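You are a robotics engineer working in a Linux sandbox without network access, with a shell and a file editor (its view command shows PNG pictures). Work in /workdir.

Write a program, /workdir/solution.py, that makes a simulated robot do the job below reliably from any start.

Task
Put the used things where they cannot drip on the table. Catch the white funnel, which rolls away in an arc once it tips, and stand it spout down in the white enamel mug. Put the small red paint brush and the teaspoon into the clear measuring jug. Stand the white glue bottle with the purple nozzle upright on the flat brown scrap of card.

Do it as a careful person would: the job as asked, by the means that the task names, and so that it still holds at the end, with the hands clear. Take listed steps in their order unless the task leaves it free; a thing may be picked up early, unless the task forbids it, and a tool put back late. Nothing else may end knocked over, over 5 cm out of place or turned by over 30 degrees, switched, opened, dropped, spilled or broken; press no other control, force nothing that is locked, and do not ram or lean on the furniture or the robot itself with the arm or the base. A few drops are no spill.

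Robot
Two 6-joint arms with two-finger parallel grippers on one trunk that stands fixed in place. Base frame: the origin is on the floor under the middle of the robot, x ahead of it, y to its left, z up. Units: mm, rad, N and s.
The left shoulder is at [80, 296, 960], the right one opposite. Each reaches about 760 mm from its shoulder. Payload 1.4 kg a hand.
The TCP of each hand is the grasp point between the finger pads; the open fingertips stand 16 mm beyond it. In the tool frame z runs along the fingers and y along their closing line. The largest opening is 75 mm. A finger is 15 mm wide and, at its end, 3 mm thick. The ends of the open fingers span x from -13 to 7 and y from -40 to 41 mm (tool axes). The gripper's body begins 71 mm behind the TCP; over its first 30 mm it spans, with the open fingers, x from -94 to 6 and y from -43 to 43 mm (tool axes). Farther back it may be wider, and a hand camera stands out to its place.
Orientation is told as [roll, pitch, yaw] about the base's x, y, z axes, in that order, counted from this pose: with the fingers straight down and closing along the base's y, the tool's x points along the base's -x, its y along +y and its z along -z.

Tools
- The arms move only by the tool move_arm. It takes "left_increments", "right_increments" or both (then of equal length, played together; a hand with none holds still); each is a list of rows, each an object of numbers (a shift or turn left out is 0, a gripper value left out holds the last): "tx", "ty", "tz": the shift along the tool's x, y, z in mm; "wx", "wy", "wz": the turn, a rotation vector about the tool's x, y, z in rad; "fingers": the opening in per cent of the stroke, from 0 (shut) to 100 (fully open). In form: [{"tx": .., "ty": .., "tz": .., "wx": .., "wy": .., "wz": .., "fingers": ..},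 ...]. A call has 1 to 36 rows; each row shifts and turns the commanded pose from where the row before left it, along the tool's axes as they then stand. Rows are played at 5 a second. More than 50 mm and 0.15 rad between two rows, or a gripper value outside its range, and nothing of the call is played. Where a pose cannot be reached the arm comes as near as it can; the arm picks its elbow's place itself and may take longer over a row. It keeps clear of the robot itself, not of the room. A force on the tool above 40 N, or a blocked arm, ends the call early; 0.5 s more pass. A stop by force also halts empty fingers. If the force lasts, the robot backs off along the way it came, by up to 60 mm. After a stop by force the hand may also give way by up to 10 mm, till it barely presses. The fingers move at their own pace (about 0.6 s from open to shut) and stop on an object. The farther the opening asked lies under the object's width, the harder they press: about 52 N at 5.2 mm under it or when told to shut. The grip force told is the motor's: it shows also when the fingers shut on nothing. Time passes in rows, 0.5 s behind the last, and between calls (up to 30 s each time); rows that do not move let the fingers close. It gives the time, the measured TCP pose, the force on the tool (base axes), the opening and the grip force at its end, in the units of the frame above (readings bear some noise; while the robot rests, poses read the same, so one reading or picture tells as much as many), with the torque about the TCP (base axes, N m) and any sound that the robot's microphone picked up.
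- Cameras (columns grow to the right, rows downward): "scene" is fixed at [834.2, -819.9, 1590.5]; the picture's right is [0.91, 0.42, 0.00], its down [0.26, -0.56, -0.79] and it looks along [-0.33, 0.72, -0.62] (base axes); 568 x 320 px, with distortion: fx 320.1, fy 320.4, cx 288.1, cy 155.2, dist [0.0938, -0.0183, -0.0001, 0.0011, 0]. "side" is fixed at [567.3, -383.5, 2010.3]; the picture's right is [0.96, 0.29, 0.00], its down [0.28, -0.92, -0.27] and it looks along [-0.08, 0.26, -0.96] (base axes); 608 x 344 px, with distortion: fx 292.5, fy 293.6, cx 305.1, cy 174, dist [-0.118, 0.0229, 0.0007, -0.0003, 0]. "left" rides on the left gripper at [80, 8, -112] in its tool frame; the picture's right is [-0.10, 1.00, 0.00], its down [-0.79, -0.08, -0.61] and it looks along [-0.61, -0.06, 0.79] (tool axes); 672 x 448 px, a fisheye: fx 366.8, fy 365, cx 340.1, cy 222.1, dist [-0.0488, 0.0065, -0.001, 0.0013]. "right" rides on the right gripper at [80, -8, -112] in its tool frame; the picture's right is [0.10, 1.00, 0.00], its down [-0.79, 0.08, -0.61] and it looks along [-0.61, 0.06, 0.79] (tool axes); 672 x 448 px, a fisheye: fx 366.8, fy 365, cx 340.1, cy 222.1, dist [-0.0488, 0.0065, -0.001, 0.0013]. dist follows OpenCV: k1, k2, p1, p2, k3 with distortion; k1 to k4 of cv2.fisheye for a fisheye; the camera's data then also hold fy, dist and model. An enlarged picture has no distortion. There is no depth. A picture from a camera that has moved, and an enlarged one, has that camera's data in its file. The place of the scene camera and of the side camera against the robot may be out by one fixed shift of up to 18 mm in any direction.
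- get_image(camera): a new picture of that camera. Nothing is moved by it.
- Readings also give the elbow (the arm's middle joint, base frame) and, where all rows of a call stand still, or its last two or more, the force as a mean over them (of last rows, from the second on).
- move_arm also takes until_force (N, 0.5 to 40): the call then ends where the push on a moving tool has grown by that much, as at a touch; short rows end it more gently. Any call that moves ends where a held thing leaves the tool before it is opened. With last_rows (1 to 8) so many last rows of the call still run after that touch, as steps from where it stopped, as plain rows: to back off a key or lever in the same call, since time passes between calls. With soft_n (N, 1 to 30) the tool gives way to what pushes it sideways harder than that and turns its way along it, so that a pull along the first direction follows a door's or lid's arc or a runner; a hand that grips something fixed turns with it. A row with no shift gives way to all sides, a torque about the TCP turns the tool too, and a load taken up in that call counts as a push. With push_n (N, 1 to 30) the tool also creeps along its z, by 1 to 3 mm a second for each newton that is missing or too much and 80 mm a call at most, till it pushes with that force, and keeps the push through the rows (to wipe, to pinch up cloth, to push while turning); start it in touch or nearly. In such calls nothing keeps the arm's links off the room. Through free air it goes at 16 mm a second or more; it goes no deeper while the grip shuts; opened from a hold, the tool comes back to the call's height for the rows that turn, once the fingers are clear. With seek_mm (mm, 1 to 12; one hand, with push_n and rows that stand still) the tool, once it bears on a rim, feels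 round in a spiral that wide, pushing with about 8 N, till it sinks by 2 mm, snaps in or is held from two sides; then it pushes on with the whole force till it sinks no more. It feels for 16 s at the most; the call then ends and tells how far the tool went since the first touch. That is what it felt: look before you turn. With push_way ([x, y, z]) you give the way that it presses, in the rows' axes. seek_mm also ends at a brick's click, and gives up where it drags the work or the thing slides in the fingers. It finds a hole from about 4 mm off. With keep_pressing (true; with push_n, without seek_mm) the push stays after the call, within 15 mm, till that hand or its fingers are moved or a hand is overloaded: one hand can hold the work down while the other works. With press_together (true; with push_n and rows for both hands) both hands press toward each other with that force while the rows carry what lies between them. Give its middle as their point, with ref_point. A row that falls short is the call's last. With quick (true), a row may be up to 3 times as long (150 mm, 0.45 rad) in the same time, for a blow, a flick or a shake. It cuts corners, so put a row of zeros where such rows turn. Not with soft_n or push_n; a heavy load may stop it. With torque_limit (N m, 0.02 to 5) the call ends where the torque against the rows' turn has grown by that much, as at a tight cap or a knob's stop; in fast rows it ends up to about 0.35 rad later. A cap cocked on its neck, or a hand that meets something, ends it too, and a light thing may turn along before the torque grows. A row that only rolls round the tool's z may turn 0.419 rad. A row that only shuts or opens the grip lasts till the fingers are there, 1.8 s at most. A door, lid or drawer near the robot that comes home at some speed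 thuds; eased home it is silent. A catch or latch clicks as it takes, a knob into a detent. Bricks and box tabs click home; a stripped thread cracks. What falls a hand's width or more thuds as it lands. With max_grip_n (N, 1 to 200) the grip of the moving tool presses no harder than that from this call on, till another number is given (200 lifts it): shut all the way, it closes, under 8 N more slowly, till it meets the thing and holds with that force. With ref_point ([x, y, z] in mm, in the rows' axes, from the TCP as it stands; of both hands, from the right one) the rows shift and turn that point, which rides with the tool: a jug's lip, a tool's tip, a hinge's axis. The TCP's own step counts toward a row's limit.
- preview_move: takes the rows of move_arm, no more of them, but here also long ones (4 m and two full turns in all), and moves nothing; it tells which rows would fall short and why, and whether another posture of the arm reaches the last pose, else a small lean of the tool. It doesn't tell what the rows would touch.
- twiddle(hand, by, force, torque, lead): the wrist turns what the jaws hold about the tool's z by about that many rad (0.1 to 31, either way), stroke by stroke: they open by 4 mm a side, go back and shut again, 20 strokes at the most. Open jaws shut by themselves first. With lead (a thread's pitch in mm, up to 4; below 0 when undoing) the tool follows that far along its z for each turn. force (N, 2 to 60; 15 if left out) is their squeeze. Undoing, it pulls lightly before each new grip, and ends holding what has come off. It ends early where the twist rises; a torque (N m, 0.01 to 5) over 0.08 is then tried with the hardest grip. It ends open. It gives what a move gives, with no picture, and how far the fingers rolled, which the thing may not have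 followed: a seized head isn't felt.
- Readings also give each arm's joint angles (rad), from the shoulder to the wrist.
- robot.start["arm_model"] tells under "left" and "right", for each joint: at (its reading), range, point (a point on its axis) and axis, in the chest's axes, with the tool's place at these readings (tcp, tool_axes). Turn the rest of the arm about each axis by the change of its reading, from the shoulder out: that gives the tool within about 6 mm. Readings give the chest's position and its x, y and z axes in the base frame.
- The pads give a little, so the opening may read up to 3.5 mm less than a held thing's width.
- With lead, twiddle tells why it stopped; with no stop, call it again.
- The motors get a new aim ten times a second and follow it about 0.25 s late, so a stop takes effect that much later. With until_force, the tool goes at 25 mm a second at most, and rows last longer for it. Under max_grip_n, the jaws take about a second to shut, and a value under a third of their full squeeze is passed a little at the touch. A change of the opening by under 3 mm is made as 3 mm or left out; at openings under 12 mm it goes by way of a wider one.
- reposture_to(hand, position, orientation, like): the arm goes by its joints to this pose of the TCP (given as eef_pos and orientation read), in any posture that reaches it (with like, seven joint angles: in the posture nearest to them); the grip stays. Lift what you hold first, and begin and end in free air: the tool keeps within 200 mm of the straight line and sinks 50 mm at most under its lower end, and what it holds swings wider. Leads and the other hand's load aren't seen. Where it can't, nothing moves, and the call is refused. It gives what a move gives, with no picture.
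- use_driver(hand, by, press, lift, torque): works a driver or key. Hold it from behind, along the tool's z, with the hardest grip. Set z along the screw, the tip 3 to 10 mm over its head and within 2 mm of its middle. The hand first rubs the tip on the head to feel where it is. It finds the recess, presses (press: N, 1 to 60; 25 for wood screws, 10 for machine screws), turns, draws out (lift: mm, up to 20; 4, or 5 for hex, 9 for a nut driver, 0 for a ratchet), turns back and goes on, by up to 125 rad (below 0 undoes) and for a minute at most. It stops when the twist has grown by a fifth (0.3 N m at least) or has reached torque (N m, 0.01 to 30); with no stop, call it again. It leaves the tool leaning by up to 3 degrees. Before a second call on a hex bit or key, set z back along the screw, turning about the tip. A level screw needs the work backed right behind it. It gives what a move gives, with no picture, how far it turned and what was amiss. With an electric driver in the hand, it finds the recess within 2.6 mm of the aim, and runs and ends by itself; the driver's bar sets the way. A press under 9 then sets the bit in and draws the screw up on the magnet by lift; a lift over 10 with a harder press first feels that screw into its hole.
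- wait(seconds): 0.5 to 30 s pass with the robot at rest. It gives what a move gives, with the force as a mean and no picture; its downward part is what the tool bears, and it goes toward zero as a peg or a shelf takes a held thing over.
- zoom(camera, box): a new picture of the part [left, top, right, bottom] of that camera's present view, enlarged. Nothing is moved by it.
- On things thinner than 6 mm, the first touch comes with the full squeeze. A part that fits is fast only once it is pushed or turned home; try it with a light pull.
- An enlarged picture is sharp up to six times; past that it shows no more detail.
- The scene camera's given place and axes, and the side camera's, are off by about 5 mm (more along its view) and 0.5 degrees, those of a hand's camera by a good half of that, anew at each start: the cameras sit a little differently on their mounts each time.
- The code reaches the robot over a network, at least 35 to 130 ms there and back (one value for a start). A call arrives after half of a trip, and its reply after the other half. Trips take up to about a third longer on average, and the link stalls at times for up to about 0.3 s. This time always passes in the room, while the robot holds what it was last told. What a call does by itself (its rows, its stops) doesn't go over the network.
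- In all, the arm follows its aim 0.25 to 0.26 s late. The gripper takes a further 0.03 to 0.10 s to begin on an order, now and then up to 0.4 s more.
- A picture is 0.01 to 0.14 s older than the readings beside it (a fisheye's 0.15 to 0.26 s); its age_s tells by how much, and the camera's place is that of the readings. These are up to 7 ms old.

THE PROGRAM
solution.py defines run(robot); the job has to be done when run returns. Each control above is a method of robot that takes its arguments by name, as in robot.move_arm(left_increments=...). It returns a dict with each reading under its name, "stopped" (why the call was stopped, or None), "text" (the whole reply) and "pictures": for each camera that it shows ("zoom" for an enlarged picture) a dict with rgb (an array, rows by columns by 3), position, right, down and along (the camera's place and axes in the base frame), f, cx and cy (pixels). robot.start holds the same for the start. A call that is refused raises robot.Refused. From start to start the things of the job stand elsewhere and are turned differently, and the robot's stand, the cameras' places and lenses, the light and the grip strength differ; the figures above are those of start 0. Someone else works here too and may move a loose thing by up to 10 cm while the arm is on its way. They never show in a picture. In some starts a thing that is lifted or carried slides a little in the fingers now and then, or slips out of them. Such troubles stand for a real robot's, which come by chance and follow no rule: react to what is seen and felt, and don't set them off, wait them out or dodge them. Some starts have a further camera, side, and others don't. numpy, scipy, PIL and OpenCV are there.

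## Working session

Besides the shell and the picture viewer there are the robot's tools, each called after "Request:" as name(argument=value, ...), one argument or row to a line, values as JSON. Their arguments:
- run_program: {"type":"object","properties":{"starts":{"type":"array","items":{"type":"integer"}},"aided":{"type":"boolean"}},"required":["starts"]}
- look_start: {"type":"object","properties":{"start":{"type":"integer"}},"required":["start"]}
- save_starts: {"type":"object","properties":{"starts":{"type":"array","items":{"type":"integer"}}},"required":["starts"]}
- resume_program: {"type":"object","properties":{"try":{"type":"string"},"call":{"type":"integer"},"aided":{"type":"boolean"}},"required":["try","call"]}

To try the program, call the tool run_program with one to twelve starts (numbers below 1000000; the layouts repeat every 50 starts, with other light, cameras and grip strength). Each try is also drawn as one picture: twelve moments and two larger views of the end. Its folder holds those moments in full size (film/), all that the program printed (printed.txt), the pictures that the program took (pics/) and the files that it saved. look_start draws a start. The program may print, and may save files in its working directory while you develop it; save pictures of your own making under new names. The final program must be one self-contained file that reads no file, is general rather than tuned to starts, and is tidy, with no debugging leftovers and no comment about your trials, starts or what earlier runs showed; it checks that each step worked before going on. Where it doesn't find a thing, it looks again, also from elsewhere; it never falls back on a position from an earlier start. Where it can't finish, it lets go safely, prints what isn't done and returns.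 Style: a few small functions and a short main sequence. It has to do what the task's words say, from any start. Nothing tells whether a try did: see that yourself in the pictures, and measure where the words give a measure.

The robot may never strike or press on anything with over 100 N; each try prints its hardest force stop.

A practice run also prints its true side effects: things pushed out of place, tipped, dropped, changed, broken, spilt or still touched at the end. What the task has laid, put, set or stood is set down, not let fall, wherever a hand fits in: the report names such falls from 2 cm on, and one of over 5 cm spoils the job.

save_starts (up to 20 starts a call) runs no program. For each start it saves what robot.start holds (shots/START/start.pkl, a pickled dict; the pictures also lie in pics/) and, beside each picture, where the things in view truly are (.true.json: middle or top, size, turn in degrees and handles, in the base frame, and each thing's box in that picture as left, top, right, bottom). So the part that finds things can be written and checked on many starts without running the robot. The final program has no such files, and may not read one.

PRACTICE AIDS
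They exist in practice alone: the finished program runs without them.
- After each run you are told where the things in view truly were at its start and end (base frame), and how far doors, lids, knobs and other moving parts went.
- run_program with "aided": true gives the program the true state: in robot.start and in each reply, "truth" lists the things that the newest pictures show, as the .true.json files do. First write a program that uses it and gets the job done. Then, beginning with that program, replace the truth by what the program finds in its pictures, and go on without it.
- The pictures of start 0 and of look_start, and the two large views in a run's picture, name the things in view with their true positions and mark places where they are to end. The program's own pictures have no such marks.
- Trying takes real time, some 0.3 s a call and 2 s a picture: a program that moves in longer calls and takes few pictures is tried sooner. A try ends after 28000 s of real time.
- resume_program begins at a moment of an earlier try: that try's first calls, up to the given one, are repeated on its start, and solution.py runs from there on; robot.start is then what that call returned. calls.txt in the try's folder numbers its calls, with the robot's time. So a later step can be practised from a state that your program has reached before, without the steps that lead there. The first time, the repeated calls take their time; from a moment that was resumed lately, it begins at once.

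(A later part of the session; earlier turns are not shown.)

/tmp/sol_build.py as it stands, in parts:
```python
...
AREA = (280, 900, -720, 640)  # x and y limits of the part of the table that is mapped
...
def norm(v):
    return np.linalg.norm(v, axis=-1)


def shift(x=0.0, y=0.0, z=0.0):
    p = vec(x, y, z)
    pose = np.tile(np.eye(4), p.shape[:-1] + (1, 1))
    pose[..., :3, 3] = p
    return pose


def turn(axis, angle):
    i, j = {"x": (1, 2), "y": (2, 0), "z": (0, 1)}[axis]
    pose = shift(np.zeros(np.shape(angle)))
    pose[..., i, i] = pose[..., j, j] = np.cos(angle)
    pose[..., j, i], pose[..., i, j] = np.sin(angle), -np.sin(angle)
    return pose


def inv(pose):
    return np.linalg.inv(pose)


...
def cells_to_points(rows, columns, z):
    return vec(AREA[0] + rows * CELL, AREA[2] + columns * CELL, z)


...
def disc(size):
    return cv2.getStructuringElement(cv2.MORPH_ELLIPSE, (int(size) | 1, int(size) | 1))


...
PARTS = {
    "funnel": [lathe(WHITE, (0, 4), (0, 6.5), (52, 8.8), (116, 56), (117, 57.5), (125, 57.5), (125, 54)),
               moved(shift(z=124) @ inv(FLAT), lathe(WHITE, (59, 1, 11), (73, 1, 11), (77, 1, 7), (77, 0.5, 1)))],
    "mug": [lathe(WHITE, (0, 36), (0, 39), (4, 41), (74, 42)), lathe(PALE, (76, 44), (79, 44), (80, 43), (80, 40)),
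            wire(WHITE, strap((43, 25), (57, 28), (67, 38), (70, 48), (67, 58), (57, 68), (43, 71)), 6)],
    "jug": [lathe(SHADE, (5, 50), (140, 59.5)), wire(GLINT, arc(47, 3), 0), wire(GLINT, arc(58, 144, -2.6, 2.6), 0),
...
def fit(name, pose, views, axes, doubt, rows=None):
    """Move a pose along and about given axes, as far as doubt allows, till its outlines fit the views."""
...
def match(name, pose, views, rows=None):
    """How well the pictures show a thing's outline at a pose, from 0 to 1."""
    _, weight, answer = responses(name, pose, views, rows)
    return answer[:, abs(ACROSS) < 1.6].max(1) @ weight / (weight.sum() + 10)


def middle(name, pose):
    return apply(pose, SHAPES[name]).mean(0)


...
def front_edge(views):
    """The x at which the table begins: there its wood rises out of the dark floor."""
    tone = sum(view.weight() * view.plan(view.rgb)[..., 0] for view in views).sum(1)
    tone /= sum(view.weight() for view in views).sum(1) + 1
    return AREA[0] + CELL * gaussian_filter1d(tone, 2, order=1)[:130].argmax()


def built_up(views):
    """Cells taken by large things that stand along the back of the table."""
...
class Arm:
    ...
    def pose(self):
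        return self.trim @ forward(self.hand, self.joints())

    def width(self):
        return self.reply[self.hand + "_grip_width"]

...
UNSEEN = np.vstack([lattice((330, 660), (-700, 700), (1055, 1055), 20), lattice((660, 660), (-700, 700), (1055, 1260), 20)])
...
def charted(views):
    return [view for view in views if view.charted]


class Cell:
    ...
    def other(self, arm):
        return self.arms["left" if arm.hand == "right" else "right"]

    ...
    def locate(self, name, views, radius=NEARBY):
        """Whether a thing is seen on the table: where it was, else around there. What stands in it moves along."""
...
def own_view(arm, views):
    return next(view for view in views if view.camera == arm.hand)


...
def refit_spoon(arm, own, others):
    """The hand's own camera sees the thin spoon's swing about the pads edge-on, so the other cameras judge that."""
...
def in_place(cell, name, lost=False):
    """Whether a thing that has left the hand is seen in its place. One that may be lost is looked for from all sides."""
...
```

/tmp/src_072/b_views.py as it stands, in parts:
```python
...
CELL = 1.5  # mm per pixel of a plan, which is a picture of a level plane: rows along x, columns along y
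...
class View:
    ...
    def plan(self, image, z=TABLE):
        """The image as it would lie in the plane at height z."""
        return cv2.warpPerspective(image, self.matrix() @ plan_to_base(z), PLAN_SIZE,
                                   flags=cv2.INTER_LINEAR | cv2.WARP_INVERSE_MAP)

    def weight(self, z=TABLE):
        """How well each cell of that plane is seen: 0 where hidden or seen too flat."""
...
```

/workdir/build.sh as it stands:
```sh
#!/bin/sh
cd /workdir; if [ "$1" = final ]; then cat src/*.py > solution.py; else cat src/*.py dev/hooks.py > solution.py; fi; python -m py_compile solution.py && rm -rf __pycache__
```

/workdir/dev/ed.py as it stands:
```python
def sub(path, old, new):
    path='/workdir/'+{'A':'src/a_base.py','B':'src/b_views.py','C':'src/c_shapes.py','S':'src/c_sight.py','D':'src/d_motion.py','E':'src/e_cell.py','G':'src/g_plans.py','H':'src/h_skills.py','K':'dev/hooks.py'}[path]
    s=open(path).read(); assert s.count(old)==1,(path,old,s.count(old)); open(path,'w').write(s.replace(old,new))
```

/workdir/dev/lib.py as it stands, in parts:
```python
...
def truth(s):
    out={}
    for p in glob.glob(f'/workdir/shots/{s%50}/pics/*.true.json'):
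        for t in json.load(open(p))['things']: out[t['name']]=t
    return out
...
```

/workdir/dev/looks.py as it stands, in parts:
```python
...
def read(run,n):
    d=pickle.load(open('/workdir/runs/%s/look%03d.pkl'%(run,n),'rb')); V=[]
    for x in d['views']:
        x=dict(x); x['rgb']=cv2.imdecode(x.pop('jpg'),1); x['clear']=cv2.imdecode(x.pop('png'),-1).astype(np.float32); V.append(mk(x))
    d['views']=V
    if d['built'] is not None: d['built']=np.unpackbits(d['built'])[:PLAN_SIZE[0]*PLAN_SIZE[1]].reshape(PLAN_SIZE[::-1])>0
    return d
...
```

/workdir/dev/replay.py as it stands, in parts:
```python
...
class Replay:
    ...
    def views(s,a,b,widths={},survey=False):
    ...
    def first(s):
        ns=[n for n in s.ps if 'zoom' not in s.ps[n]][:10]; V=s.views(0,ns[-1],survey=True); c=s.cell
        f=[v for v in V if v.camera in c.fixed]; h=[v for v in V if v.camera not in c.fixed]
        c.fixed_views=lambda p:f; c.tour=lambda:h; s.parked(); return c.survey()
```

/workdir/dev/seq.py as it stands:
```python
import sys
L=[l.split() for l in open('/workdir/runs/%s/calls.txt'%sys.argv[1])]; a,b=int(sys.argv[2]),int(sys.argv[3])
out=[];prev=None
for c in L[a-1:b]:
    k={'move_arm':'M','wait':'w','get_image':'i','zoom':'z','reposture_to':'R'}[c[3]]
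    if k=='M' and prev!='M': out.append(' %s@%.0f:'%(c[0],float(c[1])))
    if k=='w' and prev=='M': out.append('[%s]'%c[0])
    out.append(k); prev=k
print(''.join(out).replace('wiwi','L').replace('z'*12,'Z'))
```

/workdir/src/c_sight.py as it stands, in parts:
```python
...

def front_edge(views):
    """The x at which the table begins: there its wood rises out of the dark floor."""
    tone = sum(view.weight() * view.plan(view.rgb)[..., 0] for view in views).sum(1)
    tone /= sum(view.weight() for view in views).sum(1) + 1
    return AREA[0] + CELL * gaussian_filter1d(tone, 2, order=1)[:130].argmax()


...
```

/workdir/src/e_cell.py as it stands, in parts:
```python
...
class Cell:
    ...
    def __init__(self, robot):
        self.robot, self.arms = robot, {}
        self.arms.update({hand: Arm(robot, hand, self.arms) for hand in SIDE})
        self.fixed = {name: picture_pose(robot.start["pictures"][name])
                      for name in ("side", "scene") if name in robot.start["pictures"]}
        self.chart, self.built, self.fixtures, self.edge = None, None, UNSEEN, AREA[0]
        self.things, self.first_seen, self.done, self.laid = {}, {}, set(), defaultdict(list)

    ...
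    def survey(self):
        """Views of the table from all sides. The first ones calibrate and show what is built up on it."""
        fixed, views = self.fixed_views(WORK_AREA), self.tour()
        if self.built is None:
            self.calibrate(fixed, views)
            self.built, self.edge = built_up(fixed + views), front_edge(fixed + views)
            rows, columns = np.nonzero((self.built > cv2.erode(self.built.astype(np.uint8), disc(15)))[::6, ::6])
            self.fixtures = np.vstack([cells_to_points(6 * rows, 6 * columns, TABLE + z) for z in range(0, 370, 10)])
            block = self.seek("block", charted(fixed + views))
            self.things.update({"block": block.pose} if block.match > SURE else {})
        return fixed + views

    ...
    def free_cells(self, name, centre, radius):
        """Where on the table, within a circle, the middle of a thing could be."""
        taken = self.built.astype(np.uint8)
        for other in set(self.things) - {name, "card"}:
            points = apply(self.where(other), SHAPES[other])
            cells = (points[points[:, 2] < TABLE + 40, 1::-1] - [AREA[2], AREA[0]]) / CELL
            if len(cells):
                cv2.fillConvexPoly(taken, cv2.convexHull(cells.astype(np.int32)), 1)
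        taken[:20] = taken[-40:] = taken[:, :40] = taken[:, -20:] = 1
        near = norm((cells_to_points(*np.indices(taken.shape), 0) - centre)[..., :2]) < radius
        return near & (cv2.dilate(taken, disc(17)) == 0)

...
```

View /workdir/dev/my.png

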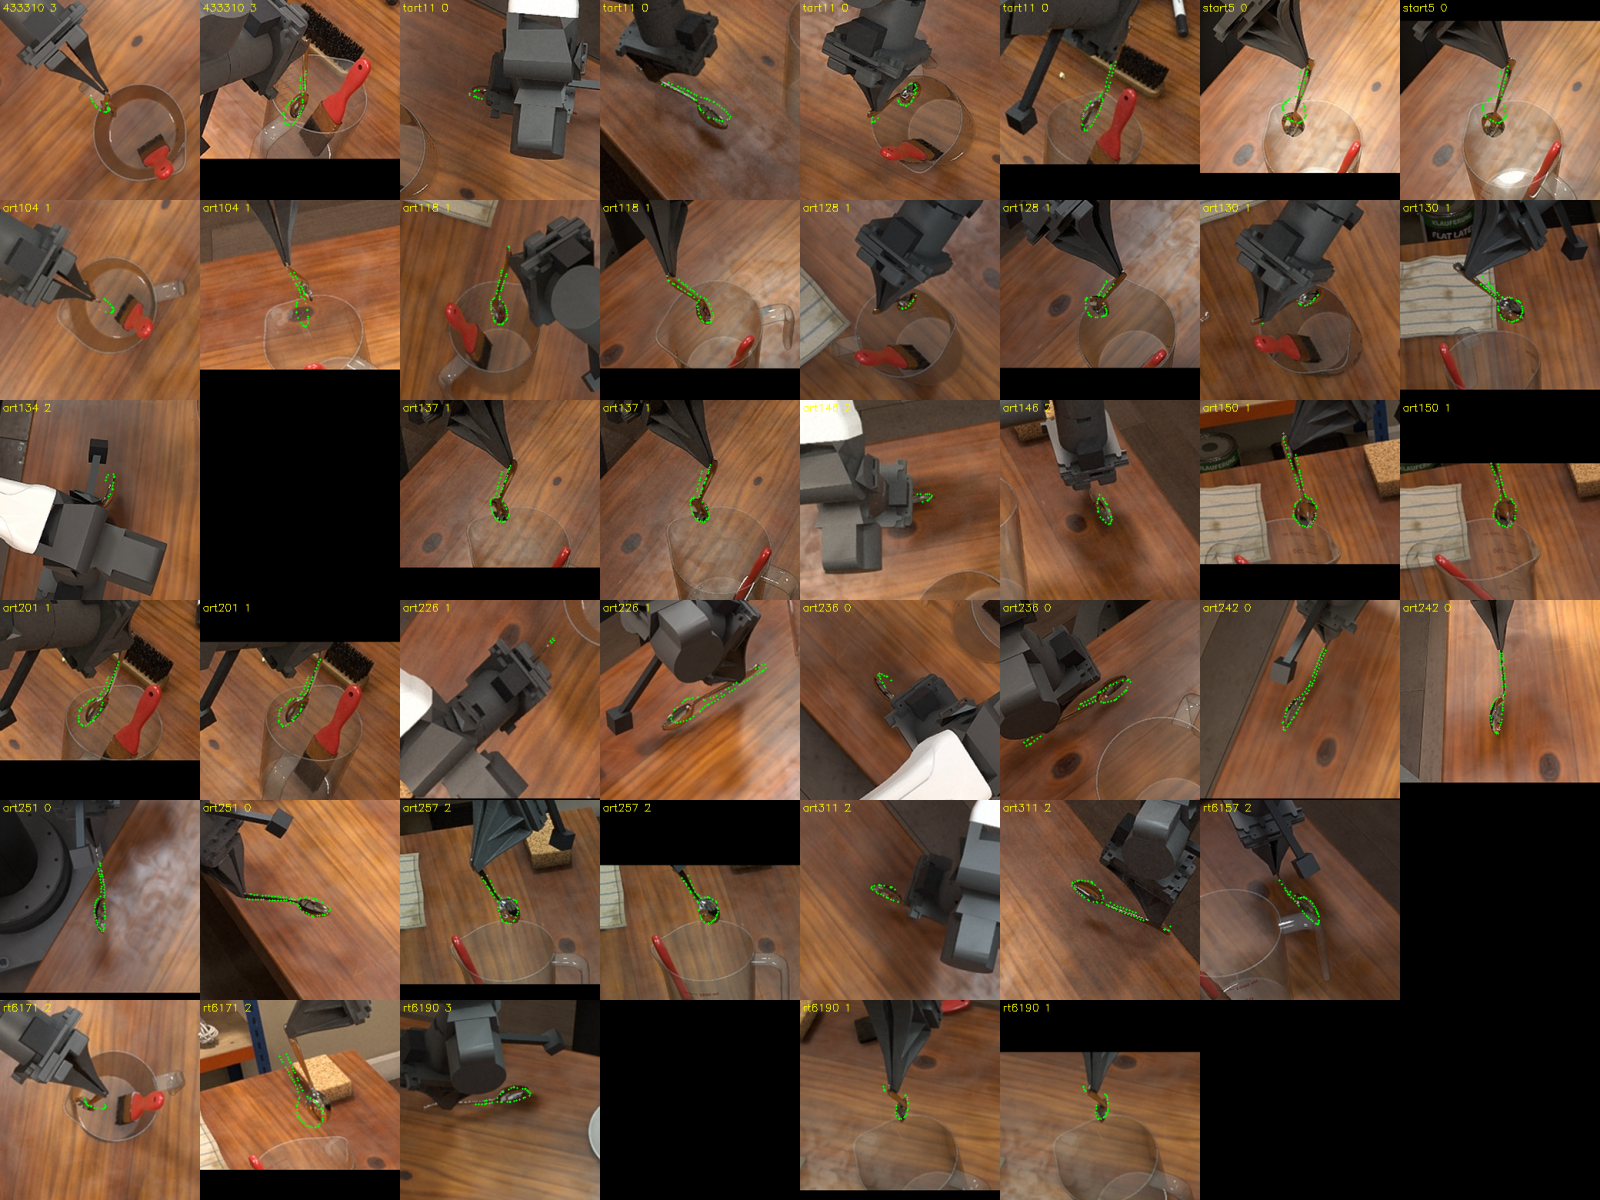

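```bash
cd /workdir/dev; export OMP_NUM_THREADS=1; grep -n "AREA\b.*=\|^CELL\|CELL," ../src/b_views.py | head -4; python - <<'E'
from ed import sub
sub('H','''def discounted(found, toll):''','''def refit_rolled(arm, own, others):
    """Fit a spoon that has rolled onto its faces, one way or the other. The plans get its axis without that roll."""
    tool, rolls = arm.pose(), turn("z", np.array([-1, 1]) * np.pi / 2)
    fits = [fit("spoon", tool @ inv(arm.hold) @ roll, others + [own], tool, ROLLED) for roll in rolls]
    k = np.argmax([found.match for found in fits])
    arm.hold = inv(fits[k].pose) @ tool if fits[k].match > 0.42 else inv(rolls[k]) @ arm.hold
    refit_spoon(arm, own, others)
    arm.hold = rolls[k] @ arm.hold


def discounted(found, toll):''')
sub('H','''PRESS = 5 ''','''ROLLED = (7, 3, 7, 0.07, 0.12, 0.07)  # the same for the bent spoon, once the fingers have it by its faces
PRESS = 5 ''')
sub('H','''    own = own_view(arm, views)
    (refit_spoon if arm.thing == "spoon" else refit)(arm, own, [view for view in charted(views) if view is not own])''',
'''    own = own_view(arm, views)
    method = refit if arm.thing != "spoon" else refit_spoon if arm.width() > 4 else refit_rolled
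    method(arm, own, [view for view in charted(views) if view is not own])''')
E
python - <<'E'
from looks import *
R=[]
for s in range(50):
    t=truth(s)
    if not t: continue
    b=[v for k,v in t.items() if 'block' in k or 'cork' in k]
    R.append((s,t['scrap card']['centre'][1]-840,[np.round(x['centre']) for x in b],t['teaspoon']['centre'][1],t['paint brush']['centre'][1]))
print(len(R)); print([r for r in R if r[1]>-680]); print(min(r[3]-r[1] for r in R),min(r[4]-r[1] for r in R)); print(list(t))
runs=sorted(p.split('/')[-2] for p in glob.glob('/workdir/runs/*/look001.pkl'))
sel=[r for r in runs if truth(int(r.split('start')[1]))['scrap card']['centre'][1]>170]+runs[30:120:6]
for r in sel:
    try: d=read(r,1)
    except Exception as e: continue
    V=d['views']; end=truth(int(r.split('start')[1]))['scrap card']['centre'][1]-840
    num=sum(v.weight()*v.plan(v.rgb)[...,0] for v in V); den=sum(v.weight() for v in V); o=[]
    for ax in (0,1):
        g=gaussian_filter1d(num.sum(1-ax)/(den.sum(1-ax)+1),2,order=1)[:130]; o.append('%d slope %.1f'%(AREA[2*ax]+CELL*g.argmax(),g.max()))
    b=read(r,2)['things'].get('block')
    print(r,len(V),'end',end,o,None if b is None else np.round(middle('block',b)))
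E
```

```text
5:CELL = 1.5  # mm per pixel of a plan, which is a picture of a level plane: rows along x, columns along y
12:    return np.array([[0, CELL, AREA[0]], [CELL, 0, AREA[2]], [0, 0, z], [0, 0, 1]])
16:    return vec(AREA[0] + rows * CELL, AREA[2] + columns * CELL, z)
154:        return sample(chart[layer], (hits[..., 1] - AREA[2]) / CELL, (hits[..., 0] - AREA[0]) / CELL)
50
[(12, -650.0, [array([ 430., -550.,  895.])], -20.0, -194.0), (16, -600.0, [array([ 480., -500.,  895.])], -56.0, -240.0), (20, -650.0, [array([ 480., -550.,  895.])], 67.0, -314.0), (25, -650.0, [array([ 430., -550.,  895.])], 39.0, -282.0), (26, -650.0, [array([ 430., -550.,  895.])], 31.0, -259.0), (32, -650.0, [array([ 430., -550.,  895.])], 9.0, -257.0), (38, -650.0, [array([ 480., -550.,  895.])], -72.0, -246.0)]
495.0 282.0
['funnel', 'enamel mug', 'paint brush', 'measuring jug', 'teaspoon', 'glue bottle', 'scrap card', 'sanding block']
017_start20 19 end -650.0 ['377 slope 10.5', '-649 slope 8.2'] None
019_start26 19 end -650.0 ['332 slope 12.6', '-643 slope 4.4'] None
020_start26 19 end -650.0 ['332 slope 12.6', '-643 slope 4.9'] None
021_start12 16 end -650.0 ['329 slope 13.3', '-645 slope 6.6'] None
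022_start116 22 end -600.0 ['386 slope 11.0', '-598 slope 9.5'] [ 482. -500.  909.]
025_start120 22 end -650.0 ['376 slope 12.9', '-646 slope 11.7'] [ 478. -549.  909.]
025_start125 25 end -650.0 ['341 slope 8.5', '-652 slope 7.9'] [ 431. -552.  909.]
025_start132 22 end -650.0 ['329 slope 15.2', '-649 slope 13.0'] [ 425. -551.  909.]
027_start138 25 end -650.0 ['377 slope 10.5', '-651 slope 8.3'] [ 468. -548.  909.]
030_start226 20 end -650.0 ['332 slope 16.6', '-654 slope 9.9'] [ 431. -552.  909.]
038_start6116 22 end -600.0 ['388 slope 12.6', '-595 slope 9.1'] [ 483. -495.  909.]
046_start388 23 end -650.0 ['380 slope 11.6', '-649 slope 10.0'] [ 472. -549.  909.]
020_start49 22 end -800.0 ['382 slope 11.5', '-639 slope 1.2'] None
021_start6 22 end -700.0 ['380 slope 8.5', '-694 slope 8.8'] [ 488. -656.  909.]
022_start121 24 end -750.0 ['392 slope 7.1', '-690 slope 3.0'] None
025_start130 22 end -700.0 ['329 slope 12.1', '-700 slope 10.8'] [ 424. -600.  909.]
027_start138 25 end -650.0 ['377 slope 10.5', '-651 slope 8.3'] [ 468. -548.  909.]
028_start146 22 end -700.0 ['383 slope 15.2', '-693 slope 10.7'] [ 481. -594.  909.]
029_start208 27 end -750.0 ['343 slope 8.7', '-682 slope 2.7'] [ 450. -640.  909.]
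030_start226 20 end -650.0 ['332 slope 16.6', '-654 slope 9.9'] [ 431. -552.  909.]
030_start242 24 end -800.0 ['389 slope 10.3', '-631 slope 2.5'] None
033_start252 25 end -700.0 ['380 slope 13.1', '-699 slope 10.8'] [ 483. -602.  909.]
038_start328 24 end -800.0 ['376 slope 9.5', '-628 slope 1.8'] None
045_start417 20 end -750.0 ['371 slope 4.4', '-709 slope 1.9'] [ 490. -642.  909.]
046_start388 23 end -650.0 ['380 slope 11.6', '-649 slope 10.0'] [ 472. -549.  909.]
071_start6184 22 end -700.0 ['391 slope 5.8', '-711 slope 9.9'] None
```

```bash
cd /workdir/dev; export OMP_NUM_THREADS=1; python - <<'E'
from ed import sub
sub('S','''def front_edge(views):
    """The x at which the table begins: there its wood rises out of the dark floor."""
    tone = sum(view.weight() * view.plan(view.rgb)[..., 0] for view in views).sum(1)
    tone /= sum(view.weight() for view in views).sum(1) + 1
    return AREA[0] + CELL * gaussian_filter1d(tone, 2, order=1)[:130].argmax()
''','''def table_corner(views):
    """The x of the table's front edge and the y of its right end, if in sight: there its wood rises out of the dark floor."""
    tone = sum(view.weight() * view.plan(view.rgb)[..., 0] for view in views)
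    weight = sum(view.weight() for view in views)
    front, end = (gaussian_filter1d(tone.sum(axis) / (weight.sum(axis) + 1), 2, order=1)[:130] for axis in (1, 0))
    return AREA[0] + CELL * front.argmax(), AREA[2] + CELL * end.argmax() * (end.max() > 3.5)
''')
sub('E','''self.chart, self.built, self.fixtures, self.edge = None, None, UNSEEN, AREA[0]''','''self.chart, self.built, self.fixtures, self.edge, self.end = None, None, UNSEEN, AREA[0], AREA[2]''')
sub('E','''self.built, self.edge = built_up(fixed + views), front_edge(fixed + views)''','''self.built, (self.edge, self.end) = built_up(fixed + views), table_corner(fixed + views)''')
sub('E','''        near = norm((cells_to_points(*np.indices(taken.shape), 0) - centre)[..., :2]) < radius
        return near & (cv2.dilate(taken, disc(17)) == 0)''','''        places = cells_to_points(*np.indices(taken.shape), 0)
        near = norm((places - centre)[..., :2]) < radius
        return near & (places[..., 1] > self.end + 40) & (cv2.dilate(taken, disc(17)) == 0)''')
E
grep -n front_edge ../src/*.py hooks.py; awk 'length>125{print FILENAME": "FNR": "length}' ../src/*.py; cat >> t_338.py <<'E'
print('edge',c.edge,'end',c.end, 'block' in c.things)
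c.survey=lambda:V
print('in place',in_place(c,'spoon',lost=True),np.round(middle('spoon',c.things['spoon'])))
E
time python t_338.py; python t_rolled.py | tail -1
```

```text
../src/c_sight.py: 179: 126
{'block': array([ 472., -552.,  909.]), 'funnel': array([582.,  63., 917.]), 'mug': array([563., 322., 921.]), 'jug': array([ 702., -156.,  958.]), 'bottle': array([455., 460., 955.]), 'brush': array([ 429., -251.,  887.]), 'spoon': array([440., -88., 887.]), 'card': array([730., 187., 882.])}
22 ['side', 'side', 'side', 'side', 'side', 'side', 'scene', 'scene', 'scene', 'scene', 'scene', 'scene', 'left', 'left', 'left', 'left', 'left', 'right', 'right', 'right', 'right', 'right']
brush 0.51 [ 738. -173.  965.] [ 0.25 -0.02  0.97] 
brush 0.51 [ 738. -173.  964.] [ 0.25 -0.02  0.97] 
brush 0.51 [ 739. -174.  964.] [ 0.25 -0.03  0.97] 
brush 0.50 [ 738. -173.  962.] [ 0.23 -0.01  0.97] 
brush 0.50 [ 740. -173.  965.] [ 0.25 -0.02  0.97] 
spoon 0.31 [ 707. -166.  923.] [-0.45  0.44  0.77] dark 0.34
spoon 0.31 [ 719. -162.  938.] [0.08 0.54 0.84] dark 0.36
spoon 0.30 [ 707. -171.  943.] [-0.31  0.38  0.87] dark 0.35
spoon 0.29 [ 726. -167.  935.] [0.24 0.37 0.9 ] dark 0.34
spoon 0.29 [ 714. -178.  939.] [-0.15 -0.42  0.89] dark 0.33
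stray 0.32 before 0.33 [ 779. -528.  887.] [-0.99  0.15  0.  ]
stray 0.25 before 0.23 [ 434. -505.  887.] [0.08 1.   0.  ]
stray 0.35 before 0.35 [ 775. -413.  887.] [-0.99  0.11  0.  ]
stray 0.21 before 0.21 [ 437. -489.  887.] [0.02 1.   0.07]
stray 0.31 before 0.33 [ 782. -531.  887.] [-0.98  0.19  0.07]
stray 0.23 before 0.25 [518. 235. 887.] [ 0.02 -1.    0.07]
stray2 0.34 before 0.34 [835.   7. 887.] [0.14 0.99 0.  ]
stray2 0.26 before 0.23 [817. -63. 887.] [ 0.07 -1.    0.  ]
stray2 0.40 before 0.33 [ 779. -529.  887.] [-0.99  0.14  0.  ]
stray2 0.28 before 0.23 [823.   4. 887.] [-0.16  0.98  0.07]
stray2 0.23 before 0.18 [824. -52. 887.] [-0.14 -0.99  0.07]
stray2 0.32 before 0.30 [838.  68. 887.] [-0.52  0.85  0.07]
edge 382.0 end -652.5 True
in place True [ 708. -170.  942.]
mean err 9.5 max 23.0
real	1m31.465s
user	1m32.031s
sys	0m1.334s
```

```bash
cd /workdir/dev; python - <<'E'
from ed import sub
sub('S','''"""The x of the table's front edge and the y of its right end, if in sight: there its wood rises out of the dark floor."""''','''"""The x of the table's front edge and, if in sight, the y of its right end: there wood rises out of the dark floor."""''')
E
cd ..; ./build.sh final; awk 'length>125{print FILENAME": "FNR": "length}' solution.py; wc -l solution.py; python -m pyflakes solution.py 2>&1 | head; python -c "import solution; print('ok')"; diff solution.py /tmp/solution_072.py; cp solution.py /tmp/solution_076.py; rm -rf /tmp/src_076; cp -r src /tmp/src_076
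```

```text
1589 solution.py
python3.13: No module named pyflakes
ok
653,658c653,657
< def table_corner(views):
<     """The x of the table's front edge and, if in sight, the y of its right end: there wood rises out of the dark floor."""
<     tone = sum(view.weight() * view.plan(view.rgb)[..., 0] for view in views)
<     weight = sum(view.weight() for view in views)
<     front, end = (gaussian_filter1d(tone.sum(axis) / (weight.sum(axis) + 1), 2, order=1)[:130] for axis in (1, 0))
<     return AREA[0] + CELL * front.argmax(), AREA[2] + CELL * end.argmax() * (end.max() > 3.5)
---
> def front_edge(views):
>     """The x at which the table begins: there its wood rises out of the dark floor."""
>     tone = sum(view.weight() * view.plan(view.rgb)[..., 0] for view in views).sum(1)
>     tone /= sum(view.weight() for view in views).sum(1) + 1
>     return AREA[0] + CELL * gaussian_filter1d(tone, 2, order=1)[:130].argmax()
863c862
<         self.chart, self.built, self.fixtures, self.edge, self.end = None, None, UNSEEN, AREA[0], AREA[2]
---
>         self.chart, self.built, self.fixtures, self.edge = None, None, UNSEEN, AREA[0]
985c984
<             self.built, (self.edge, self.end) = built_up(fixed + views), table_corner(fixed + views)
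---
>             self.built, self.edge = built_up(fixed + views), front_edge(fixed + views)
1005,1007c1004,1005
<         places = cells_to_points(*np.indices(taken.shape), 0)
<         near = norm((places - centre)[..., :2]) < radius
<         return near & (places[..., 1] > self.end + 40) & (cv2.dilate(taken, disc(17)) == 0)
---
>         near = norm((cells_to_points(*np.indices(taken.shape), 0) - centre)[..., :2]) < radius
>         return near & (cv2.dilate(taken, disc(17)) == 0)
1268d1265
< ROLLED = (7, 3, 7, 0.07, 0.12, 0.07)  # the same for the bent spoon, once the fingers have it by its faces
1302,1311d1298
< def refit_rolled(arm, own, others):
<     """Fit a spoon that has rolled onto its faces, one way or the other. The plans get its axis without that roll."""
<     tool, rolls = arm.pose(), turn("z", np.array([-1, 1]) * np.pi / 2)
<     fits = [fit("spoon", tool @ inv(arm.hold) @ roll, others + [own], tool, ROLLED) for roll in rolls]
<     k = np.argmax([found.match for found in fits])
<     arm.hold = inv(fits[k].pose) @ tool if fits[k].match > 0.42 else inv(rolls[k]) @ arm.hold
<     refit_spoon(arm, own, others)
<     arm.hold = rolls[k] @ arm.hold
< 
< 
1346,1347c1333
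<     method = refit if arm.thing != "spoon" else refit_spoon if arm.width() > 4 else refit_rolled
<     method(arm, own, [view for view in charted(views) if view is not own])
---
>     (refit_spoon if arm.thing == "spoon" else refit)(arm, own, [view for view in charted(views) if view is not own])
```

Request:
run_program(
  starts=[520012,520016,520020,520025,520026,520032],
)

```text
start 520012: the program ran to its end; ended at 597 s after 544 calls; force stops 0; side effects: none; picture: runs/077_start520012/film.png
truly, at the start (base frame, mm): funnel middle [527.0, -12.0, 942.0], turned -12.0 degrees; enamel mug middle [433.0, 241.0, 920.0], turned -140.0 degrees; paint brush middle [531.0, -194.0, 887.0], turned 107.0 degrees; measuring jug middle [652.0, -269.0, 952.0], turned -91.0 degrees; teaspoon middle [376.0, -20.0, 887.0], turned -107.0 degrees; glue bottle middle [364.0, 489.0, 967.0], turned 90.0 degrees; scrap card middle [679.0, 190.0, 881.0], turned -90.0 degrees; sanding block middle [430.0, -550.0, 895.0], turned -90.0 degrees
truly, at the end (base frame, mm): funnel middle [447.0, 260.0, 946.0], turned 61.0 degrees; enamel mug middle [433.0, 241.0, 920.0], turned -140.0 degrees; paint brush middle [690.0, -256.0, 971.0], turned 177.0 degrees; measuring jug middle [652.0, -269.0, 952.0], turned -91.0 degrees; teaspoon middle [663.0, -245.0, 943.0], turned -162.0 degrees; glue bottle middle [680.0, 187.0, 970.0], turned 10.0 degrees; scrap card middle [679.0, 190.0, 881.0], turned -90.0 degrees; sanding block middle [430.0, -550.0, 895.0], turned -90.0 degrees
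truly, parts that move: cooler latch turns from 0 (shut) to 90 (open) degrees: -0 at the start, -0 to -0 on the way, -0 at the end; tool case clasp turns from 0 (shut) to 75 (open) degrees: 0 at the start, 0 to 0 on the way, 0 at the end; plain end carrying handle turns from 0 (shut) to 168 (open) degrees: -0 at the start, -0 to -0 on the way, -0 at the end; cooler lid turns from 0 (shut) to 100 (open) degrees: -0 at the start, -0 to -0 on the way, -0 at the end; drain end carrying handle turns from 0 (shut) to 168 (open) degrees: -0 at the start, -0 to -0 on the way, -0 at the end

start 520016: the program ran to its end; ended at 462 s after 411 calls; force stops 0; side effects: none; picture: runs/077_start520016/film.png
truly, at the start (base frame, mm): funnel middle [510.0, 236.0, 942.0], turned 107.0 degrees; enamel mug middle [650.0, 387.0, 920.0], turned 0.0 degrees; paint brush middle [497.0, -240.0, 887.0], turned 95.0 degrees; measuring jug middle [689.0, -108.0, 952.0], turned -150.0 degrees; teaspoon middle [444.0, -56.0, 887.0], turned -20.0 degrees; glue bottle middle [497.0, 384.0, 967.0], turned 129.0 degrees; scrap card middle [729.0, 240.0, 881.0], turned -90.0 degrees; sanding block middle [480.0, -500.0, 895.0], turned -90.0 degrees
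truly, at the end (base frame, mm): funnel middle [646.0, 373.0, 946.0], turned -38.0 degrees; enamel mug middle [650.0, 387.0, 920.0], turned 0.0 degrees; paint brush middle [737.0, -97.0, 969.0], turned -178.0 degrees; measuring jug middle [689.0, -109.0, 952.0], turned -151.0 degrees; teaspoon middle [721.0, -87.0, 946.0], turned -141.0 degrees; glue bottle middle [730.0, 244.0, 970.0], turned -172.0 degrees; scrap card middle [729.0, 240.0, 881.0], turned -90.0 degrees; sanding block middle [480.0, -500.0, 895.0], turned -90.0 degrees
truly, parts that move: cooler latch turns from 0 (shut) to 90 (open) degrees: -0 at the start, -0 to -0 on the way, -0 at the end; cooler lid turns from 0 (shut) to 100 (open) degrees: -0 at the start, -0 to -0 on the way, -0 at the end; drain end carrying handle turns from 0 (shut) to 168 (open) degrees: -0 at the start, -0 to -0 on the way, -0 at the end

start 520020: the program ran to its end; ended at 755 s after 624 calls; force stops 0; side effects: none; picture: runs/077_start520020/film.png
truly, at the start (base frame, mm): funnel middle [601.0, 56.0, 942.0], turned 54.0 degrees; enamel mug middle [573.0, 349.0, 920.0], turned -40.0 degrees; paint brush middle [449.0, -314.0, 887.0], turned 65.0 degrees; measuring jug middle [682.0, -201.0, 952.0], turned 20.0 degrees; teaspoon middle [454.0, 67.0, 887.0], turned -112.0 degrees; glue bottle middle [443.0, 389.0, 967.0], turned -129.0 degrees; scrap card middle [729.0, 190.0, 881.0], turned -90.0 degrees; sanding block middle [480.0, -550.0, 895.0], turned -90.0 degrees
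truly, at the end (base frame, mm): funnel middle [571.0, 355.0, 946.0], turned -22.0 degrees; enamel mug middle [573.0, 349.0, 920.0], turned -40.0 degrees; paint brush middle [702.0, -208.0, 970.0], turned 178.0 degrees; measuring jug middle [682.0, -201.0, 952.0], turned 20.0 degrees; teaspoon middle [672.0, -189.0, 943.0], turned -161.0 degrees; glue bottle middle [730.0, 192.0, 970.0], turned 171.0 degrees; scrap card middle [729.0, 190.0, 881.0], turned -90.0 degrees; sanding block middle [480.0, -550.0, 895.0], turned -90.0 degrees
truly, parts that move: cooler latch turns from 0 (shut) to 90 (open) degrees: -0 at the start, -0 to -0 on the way, -0 at the end; tool case clasp turns from 0 (shut) to 75 (open) degrees: 0 at the start, 0 to 0 on the way, 0 at the end; cooler lid turns from 0 (shut) to 100 (open) degrees: -0 at the start, -0 to -0 on the way, -0 at the end; drain end carrying handle turns from 0 (shut) to 168 (open) degrees: -0 at the start, -0 to -0 on the way, -0 at the end
deliver spoon - the right arm stopped: stopped in row 8 (right hand): the held thing left the tool; the commanded pose is now the measured one

start 520025: the program ran to its end; ended at 945 s after 1023 calls; force stops 0; side effects: none; picture: runs/077_start520025/film.png
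truly, at the start (base frame, mm): funnel middle [563.0, 21.0, 942.0], turned -143.0 degrees; enamel mug middle [562.0, 295.0, 920.0], turned -22.0 degrees; paint brush middle [382.0, -282.0, 887.0], turned 92.0 degrees; measuring jug middle [574.0, -224.0, 952.0], turned -20.0 degrees; teaspoon middle [431.0, 39.0, 887.0], turned 95.0 degrees; glue bottle middle [407.0, 441.0, 967.0], turned -27.0 degrees; scrap card middle [679.0, 190.0, 881.0], turned -90.0 degrees; sanding block middle [430.0, -550.0, 895.0], turned -90.0 degrees
truly, at the end (base frame, mm): funnel middle [538.0, 294.0, 946.0], turned -128.0 degrees; enamel mug middle [562.0, 295.0, 920.0], turned -22.0 degrees; paint brush middle [597.0, -220.0, 970.0], turned 178.0 degrees; measuring jug middle [574.0, -224.0, 952.0], turned -20.0 degrees; teaspoon middle [581.0, -205.0, 948.0], turned -165.0 degrees; glue bottle middle [407.0, 441.0, 967.0], turned -27.0 degrees; scrap card middle [679.0, 190.0, 881.0], turned -90.0 degrees; sanding block middle [430.0, -550.0, 895.0], turned -90.0 degrees
truly, parts that move: cooler latch turns from 0 (shut) to 90 (open) degrees: -0 at the start, -0 to -0 on the way, -0 at the end; tool case clasp turns from 0 (shut) to 75 (open) degrees: 0 at the start, 0 to 0 on the way, 0 at the end
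deliver bottle - the bottle has moved
deliver bottle - the bottle has moved
deliver bottle - the bottle has moved
deliver bottle - the bottle has moved
deliver bottle - the bottle has moved
deliver bottle - the bottle has moved
deliver bottle - the bottle has moved
deliver bottle - the bottle has moved
deliver bottle - the bottle has moved
deliver bottle - the bottle has moved
deliver bottle - the bottle has moved
deliver bottle - the bottle has moved
deliver bottle - the bottle has moved
deliver bottle - the bottle has moved
deliver bottle - the bottle has moved
deliver bottle - the bottle has moved
deliver bottle - the bottle has moved
deliver bottle - the bottle has moved
deliver bottle - the bottle has moved
deliver bottle - the bottle has moved
deliver bottle - the bottle has moved
deliver bottle - the bottle has moved
deliver bottle - the bottle has moved
deliver bottle - the bottle has moved
Not done: the bottle is not in its place.

start 520026: the program ran to its end; ended at 525 s after 476 calls; force stops 0; side effects: none; picture: runs/077_start520026/film.png
truly, at the start (base frame, mm): funnel middle [530.0, 140.0, 942.0], turned 90.0 degrees; enamel mug middle [535.0, 295.0, 920.0], turned 94.0 degrees; paint brush middle [399.0, -259.0, 887.0], turned 98.0 degrees; measuring jug middle [559.0, -182.0, 952.0], turned 0.0 degrees; teaspoon middle [526.0, 31.0, 887.0], turned 171.0 degrees; glue bottle middle [395.0, 237.0, 967.0], turned 89.0 degrees; scrap card middle [679.0, 190.0, 881.0], turned -90.0 degrees; sanding block middle [430.0, -550.0, 895.0], turned -90.0 degrees
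truly, at the end (base frame, mm): funnel middle [522.0, 292.0, 946.0], turned 146.0 degrees; enamel mug middle [535.0, 295.0, 920.0], turned 94.0 degrees; paint brush middle [581.0, -185.0, 970.0], turned -178.0 degrees; measuring jug middle [559.0, -182.0, 952.0], turned 0.0 degrees; teaspoon middle [555.0, -165.0, 946.0], turned -152.0 degrees; glue bottle middle [679.0, 190.0, 970.0], turned 94.0 degrees; scrap card middle [679.0, 190.0, 881.0], turned -90.0 degrees; sanding block middle [430.0, -550.0, 895.0], turned -90.0 degrees
truly, parts that move: cooler latch turns from 0 (shut) to 90 (open) degrees: -0 at the start, -0 to -0 on the way, -0 at the end; tool case clasp turns from 0 (shut) to 75 (open) degrees: 0 at the start, 0 to 0 on the way, 0 at the end; cooler lid turns from 0 (shut) to 100 (open) degrees: -0 at the start, -0 to -0 on the way, -0 at the end; drain end carrying handle turns from 0 (shut) to 168 (open) degrees: -0 at the start, -0 to -0 on the way, -0 at the end

start 520032: the program ran to its end; ended at 579 s after 495 calls; force stops 0; side effects: none; picture: runs/077_start520032/film.png
truly, at the start (base frame, mm): funnel middle [546.0, 131.0, 942.0], turned -110.0 degrees; enamel mug middle [538.0, 302.0, 920.0], turned -18.0 degrees; paint brush middle [379.0, -257.0, 887.0], turned 91.0 degrees; measuring jug middle [566.0, -287.0, 952.0], turned 104.0 degrees; teaspoon middle [455.0, 9.0, 887.0], turned -6.0 degrees; glue bottle middle [504.0, 432.0, 967.0], turned -120.0 degrees; scrap card middle [679.0, 190.0, 881.0], turned -90.0 degrees; sanding block middle [430.0, -550.0, 895.0], turned -90.0 degrees; cotton rag middle [711.0, -500.0, 881.0], its own corners [[640.0, -400.0, 881.0], [627.0, -587.0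, 882.0], [777.0, -592.0, 888.0], [787.0, -410.0, 883.0]], 95% lying open
truly, at the end (base frame, mm): funnel middle [522.0, 294.0, 946.0], turned -95.0 degrees; enamel mug middle [538.0, 302.0, 920.0], turned -18.0 degrees; paint brush middle [607.0, -301.0, 970.0], turned 179.0 degrees; measuring jug middle [566.0, -287.0, 952.0], turned 104.0 degrees; teaspoon middle [584.0, -299.0, 950.0], turned 175.0 degrees; glue bottle middle [681.0, 191.0, 970.0], turned -86.0 degrees; scrap card middle [679.0, 190.0, 881.0], turned -90.0 degrees; sanding block middle [430.0, -550.0, 895.0], turned -90.0 degrees
truly, parts that move: cooler latch turns from 0 (shut) to 90 (open) degrees: -0 at the start, -0 to -0 on the way, -0 at the end; tool case clasp turns from 0 (shut) to 75 (open) degrees: 0 at the start, 0 to 0 on the way, 0 at the end; plain end carrying handle turns from 0 (shut) to 168 (open) degrees: -0 at the start, -0 to -0 on the way, -0 at the end; cooler lid turns from 0 (shut) to 100 (open) degrees: -0 at the start, -0 to -0 on the way, -0 at the end; drain end carrying handle turns from 0 (shut) to 168 (open) degrees: -0 at the start, -0 to -0 on the way, -0 at the end
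deliver funnel - the funnel has moved
```

Request:
save_starts(
  starts=[520025],
)

```text
shots/520025: start.pkl, pics/000_scene.true.json, pics/000_right.true.json, pics/000_left.true.json, pics/000_side.true.json
```

```bash
cd /workdir/dev; wc -l ../runs/077_start520025/calls.txt; python seq.py 077_start520025 330 620
```

```text
1023 ../runs/077_start520025/calls.txt
zzzzzzz 337@386:MMM[340]Lzz 346@394:MMMM[350]LZ 366@409:MMM[369]Lzz 375@418:MMMM[379]LZ 395@433:MMM[398]Lzz 404@442:MMMM[408]LZ 424@457:MMM[427]Lzz 433@465:MMMM[437]LZ 453@480:MMM[456]Lzz 462@487:MMMM[466]LZ 482@502:MMM[485]Lzz 491@510:MMMM[495]LZ 511@526:MMM[514]Lzz 520@534:MMMM[524]LZ 540@549:MMM[543]Lzz 549@556:MMMM[553]LZ 569@572:MMM[572]Lzz 578@580:MMMM[582]LZ 598@595:MMM[601]Lzz 607@604:MMMM[611]Lzzzzzz
```

View /workdir/runs/077_start520025/film.png

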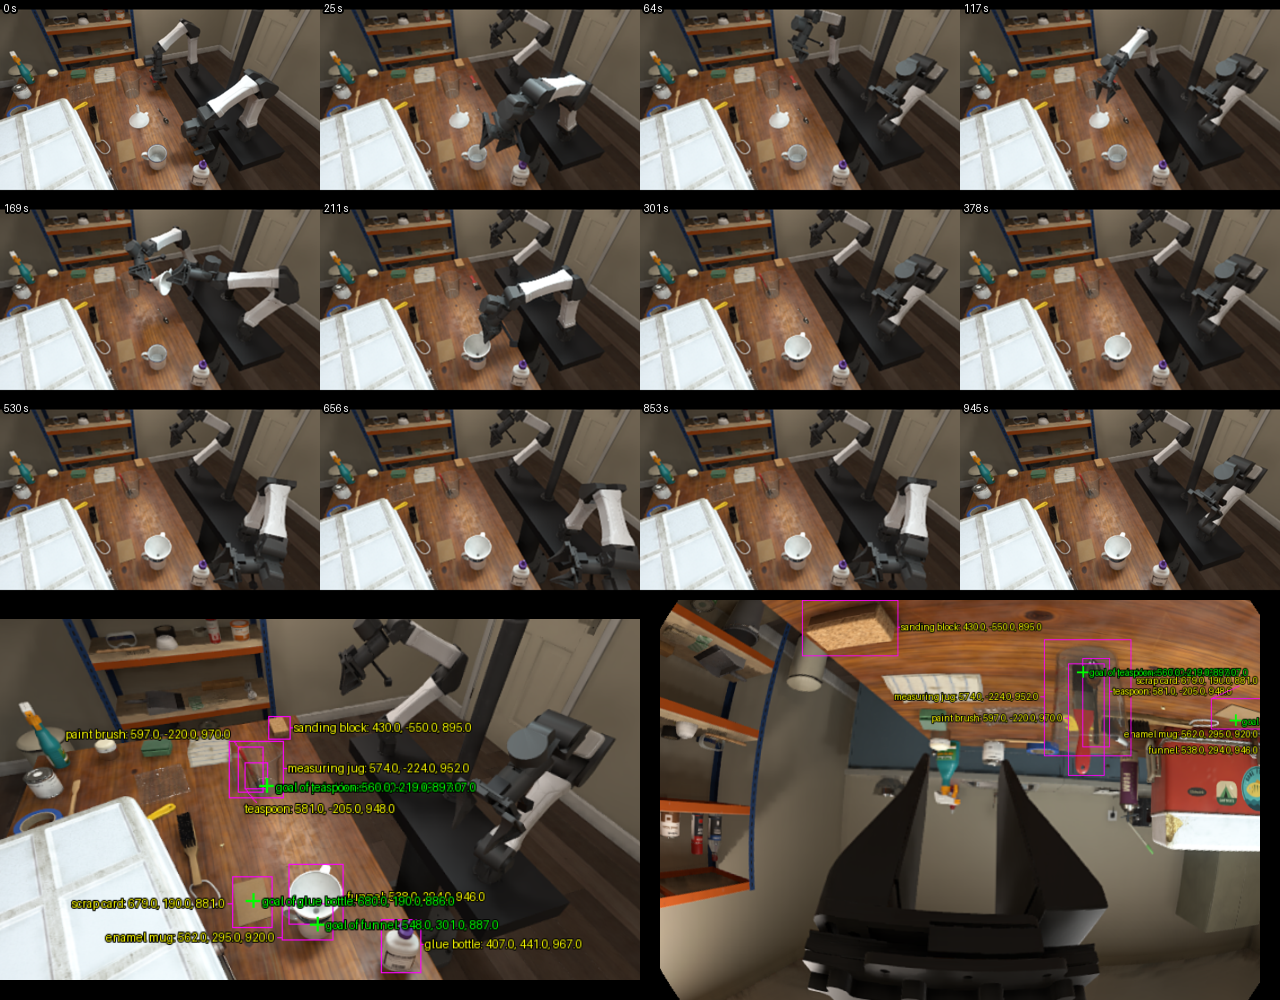

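```bash
cd /workdir/dev; export OMP_NUM_THREADS=1; python seq.py 077_start520025 280 340; cat > t_025.py <<'E'
from replay import *
R=Replay('077_start520025'); c=R.cell; V0=R.first()
def show(tag):
    P=c.things['bottle']; print(tag,np.round(P[:3,3]),'yaw %.0f'%np.degrees(np.arctan2(P[1,0],P[0,0])),'z',np.round(P[:3,2],2),flush=True)
for n in PARTS:
    if n!='block': c.locate(n,V0)
show('survey'); print(match('bottle',c.things['bottle'],charted(V0)))
c.things['funnel']=c.things['mug']@shift(z=7); c.things.pop('brush'); c.things.pop('spoon')
L=[]
for a,b in ((350,365),(369,374),(379,394),(398,403),(408,423),(427,432)):
    V=R.views(a,b); L.append([dict(v.__dict__,cues={}) for v in V]); print([(v.camera,bool(v.charted)) for v in V][:4])
    print(c.locate('bottle',V),'%.2f'%match('bottle',c.things['bottle'],charted(V))); show(a)
pickle.dump(dict(L=L,V0=[dict(v.__dict__,cues={}) for v in V0],things=c.things),open('/tmp/l025.pkl','wb'))
E
time python t_025.py
```

```text
 280@342:M[281]Lzzz 288@346:MMMMMMMMMMM[299]LzzLZLZ 337@386:MMM[340]w
survey [417. 435. 880.] yaw -28 z [0. 0. 1.]
0.5298574898210897
[('left', True), ('right', True), ('side', True), ('side', True)]
True 0.56
350 [417. 435. 880.] yaw -30 z [0. 0. 1.]
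[('left', False), ('right', True), ('side', True), ('scene', True)]
True 0.55
369 [416. 438. 880.] yaw -19 z [0. 0. 1.]
[('left', True), ('right', True), ('side', True), ('side', True)]
True 0.56
379 [416. 436. 880.] yaw -28 z [0. 0. 1.]
[('left', False), ('right', True), ('side', True), ('scene', True)]
True 0.54
398 [416. 438. 880.] yaw -19 z [0. 0. 1.]
[('left', True), ('right', True), ('side', True), ('side', True)]
True 0.55
408 [416. 435. 880.] yaw -29 z [0. 0. 1.]
[('left', False), ('right', True), ('side', True), ('scene', True)]
True 0.54
427 [416. 438. 880.] yaw -17 z [0. 0. 1.]
real	0m50.814s
user	0m51.504s
sys	0m0.964s
```

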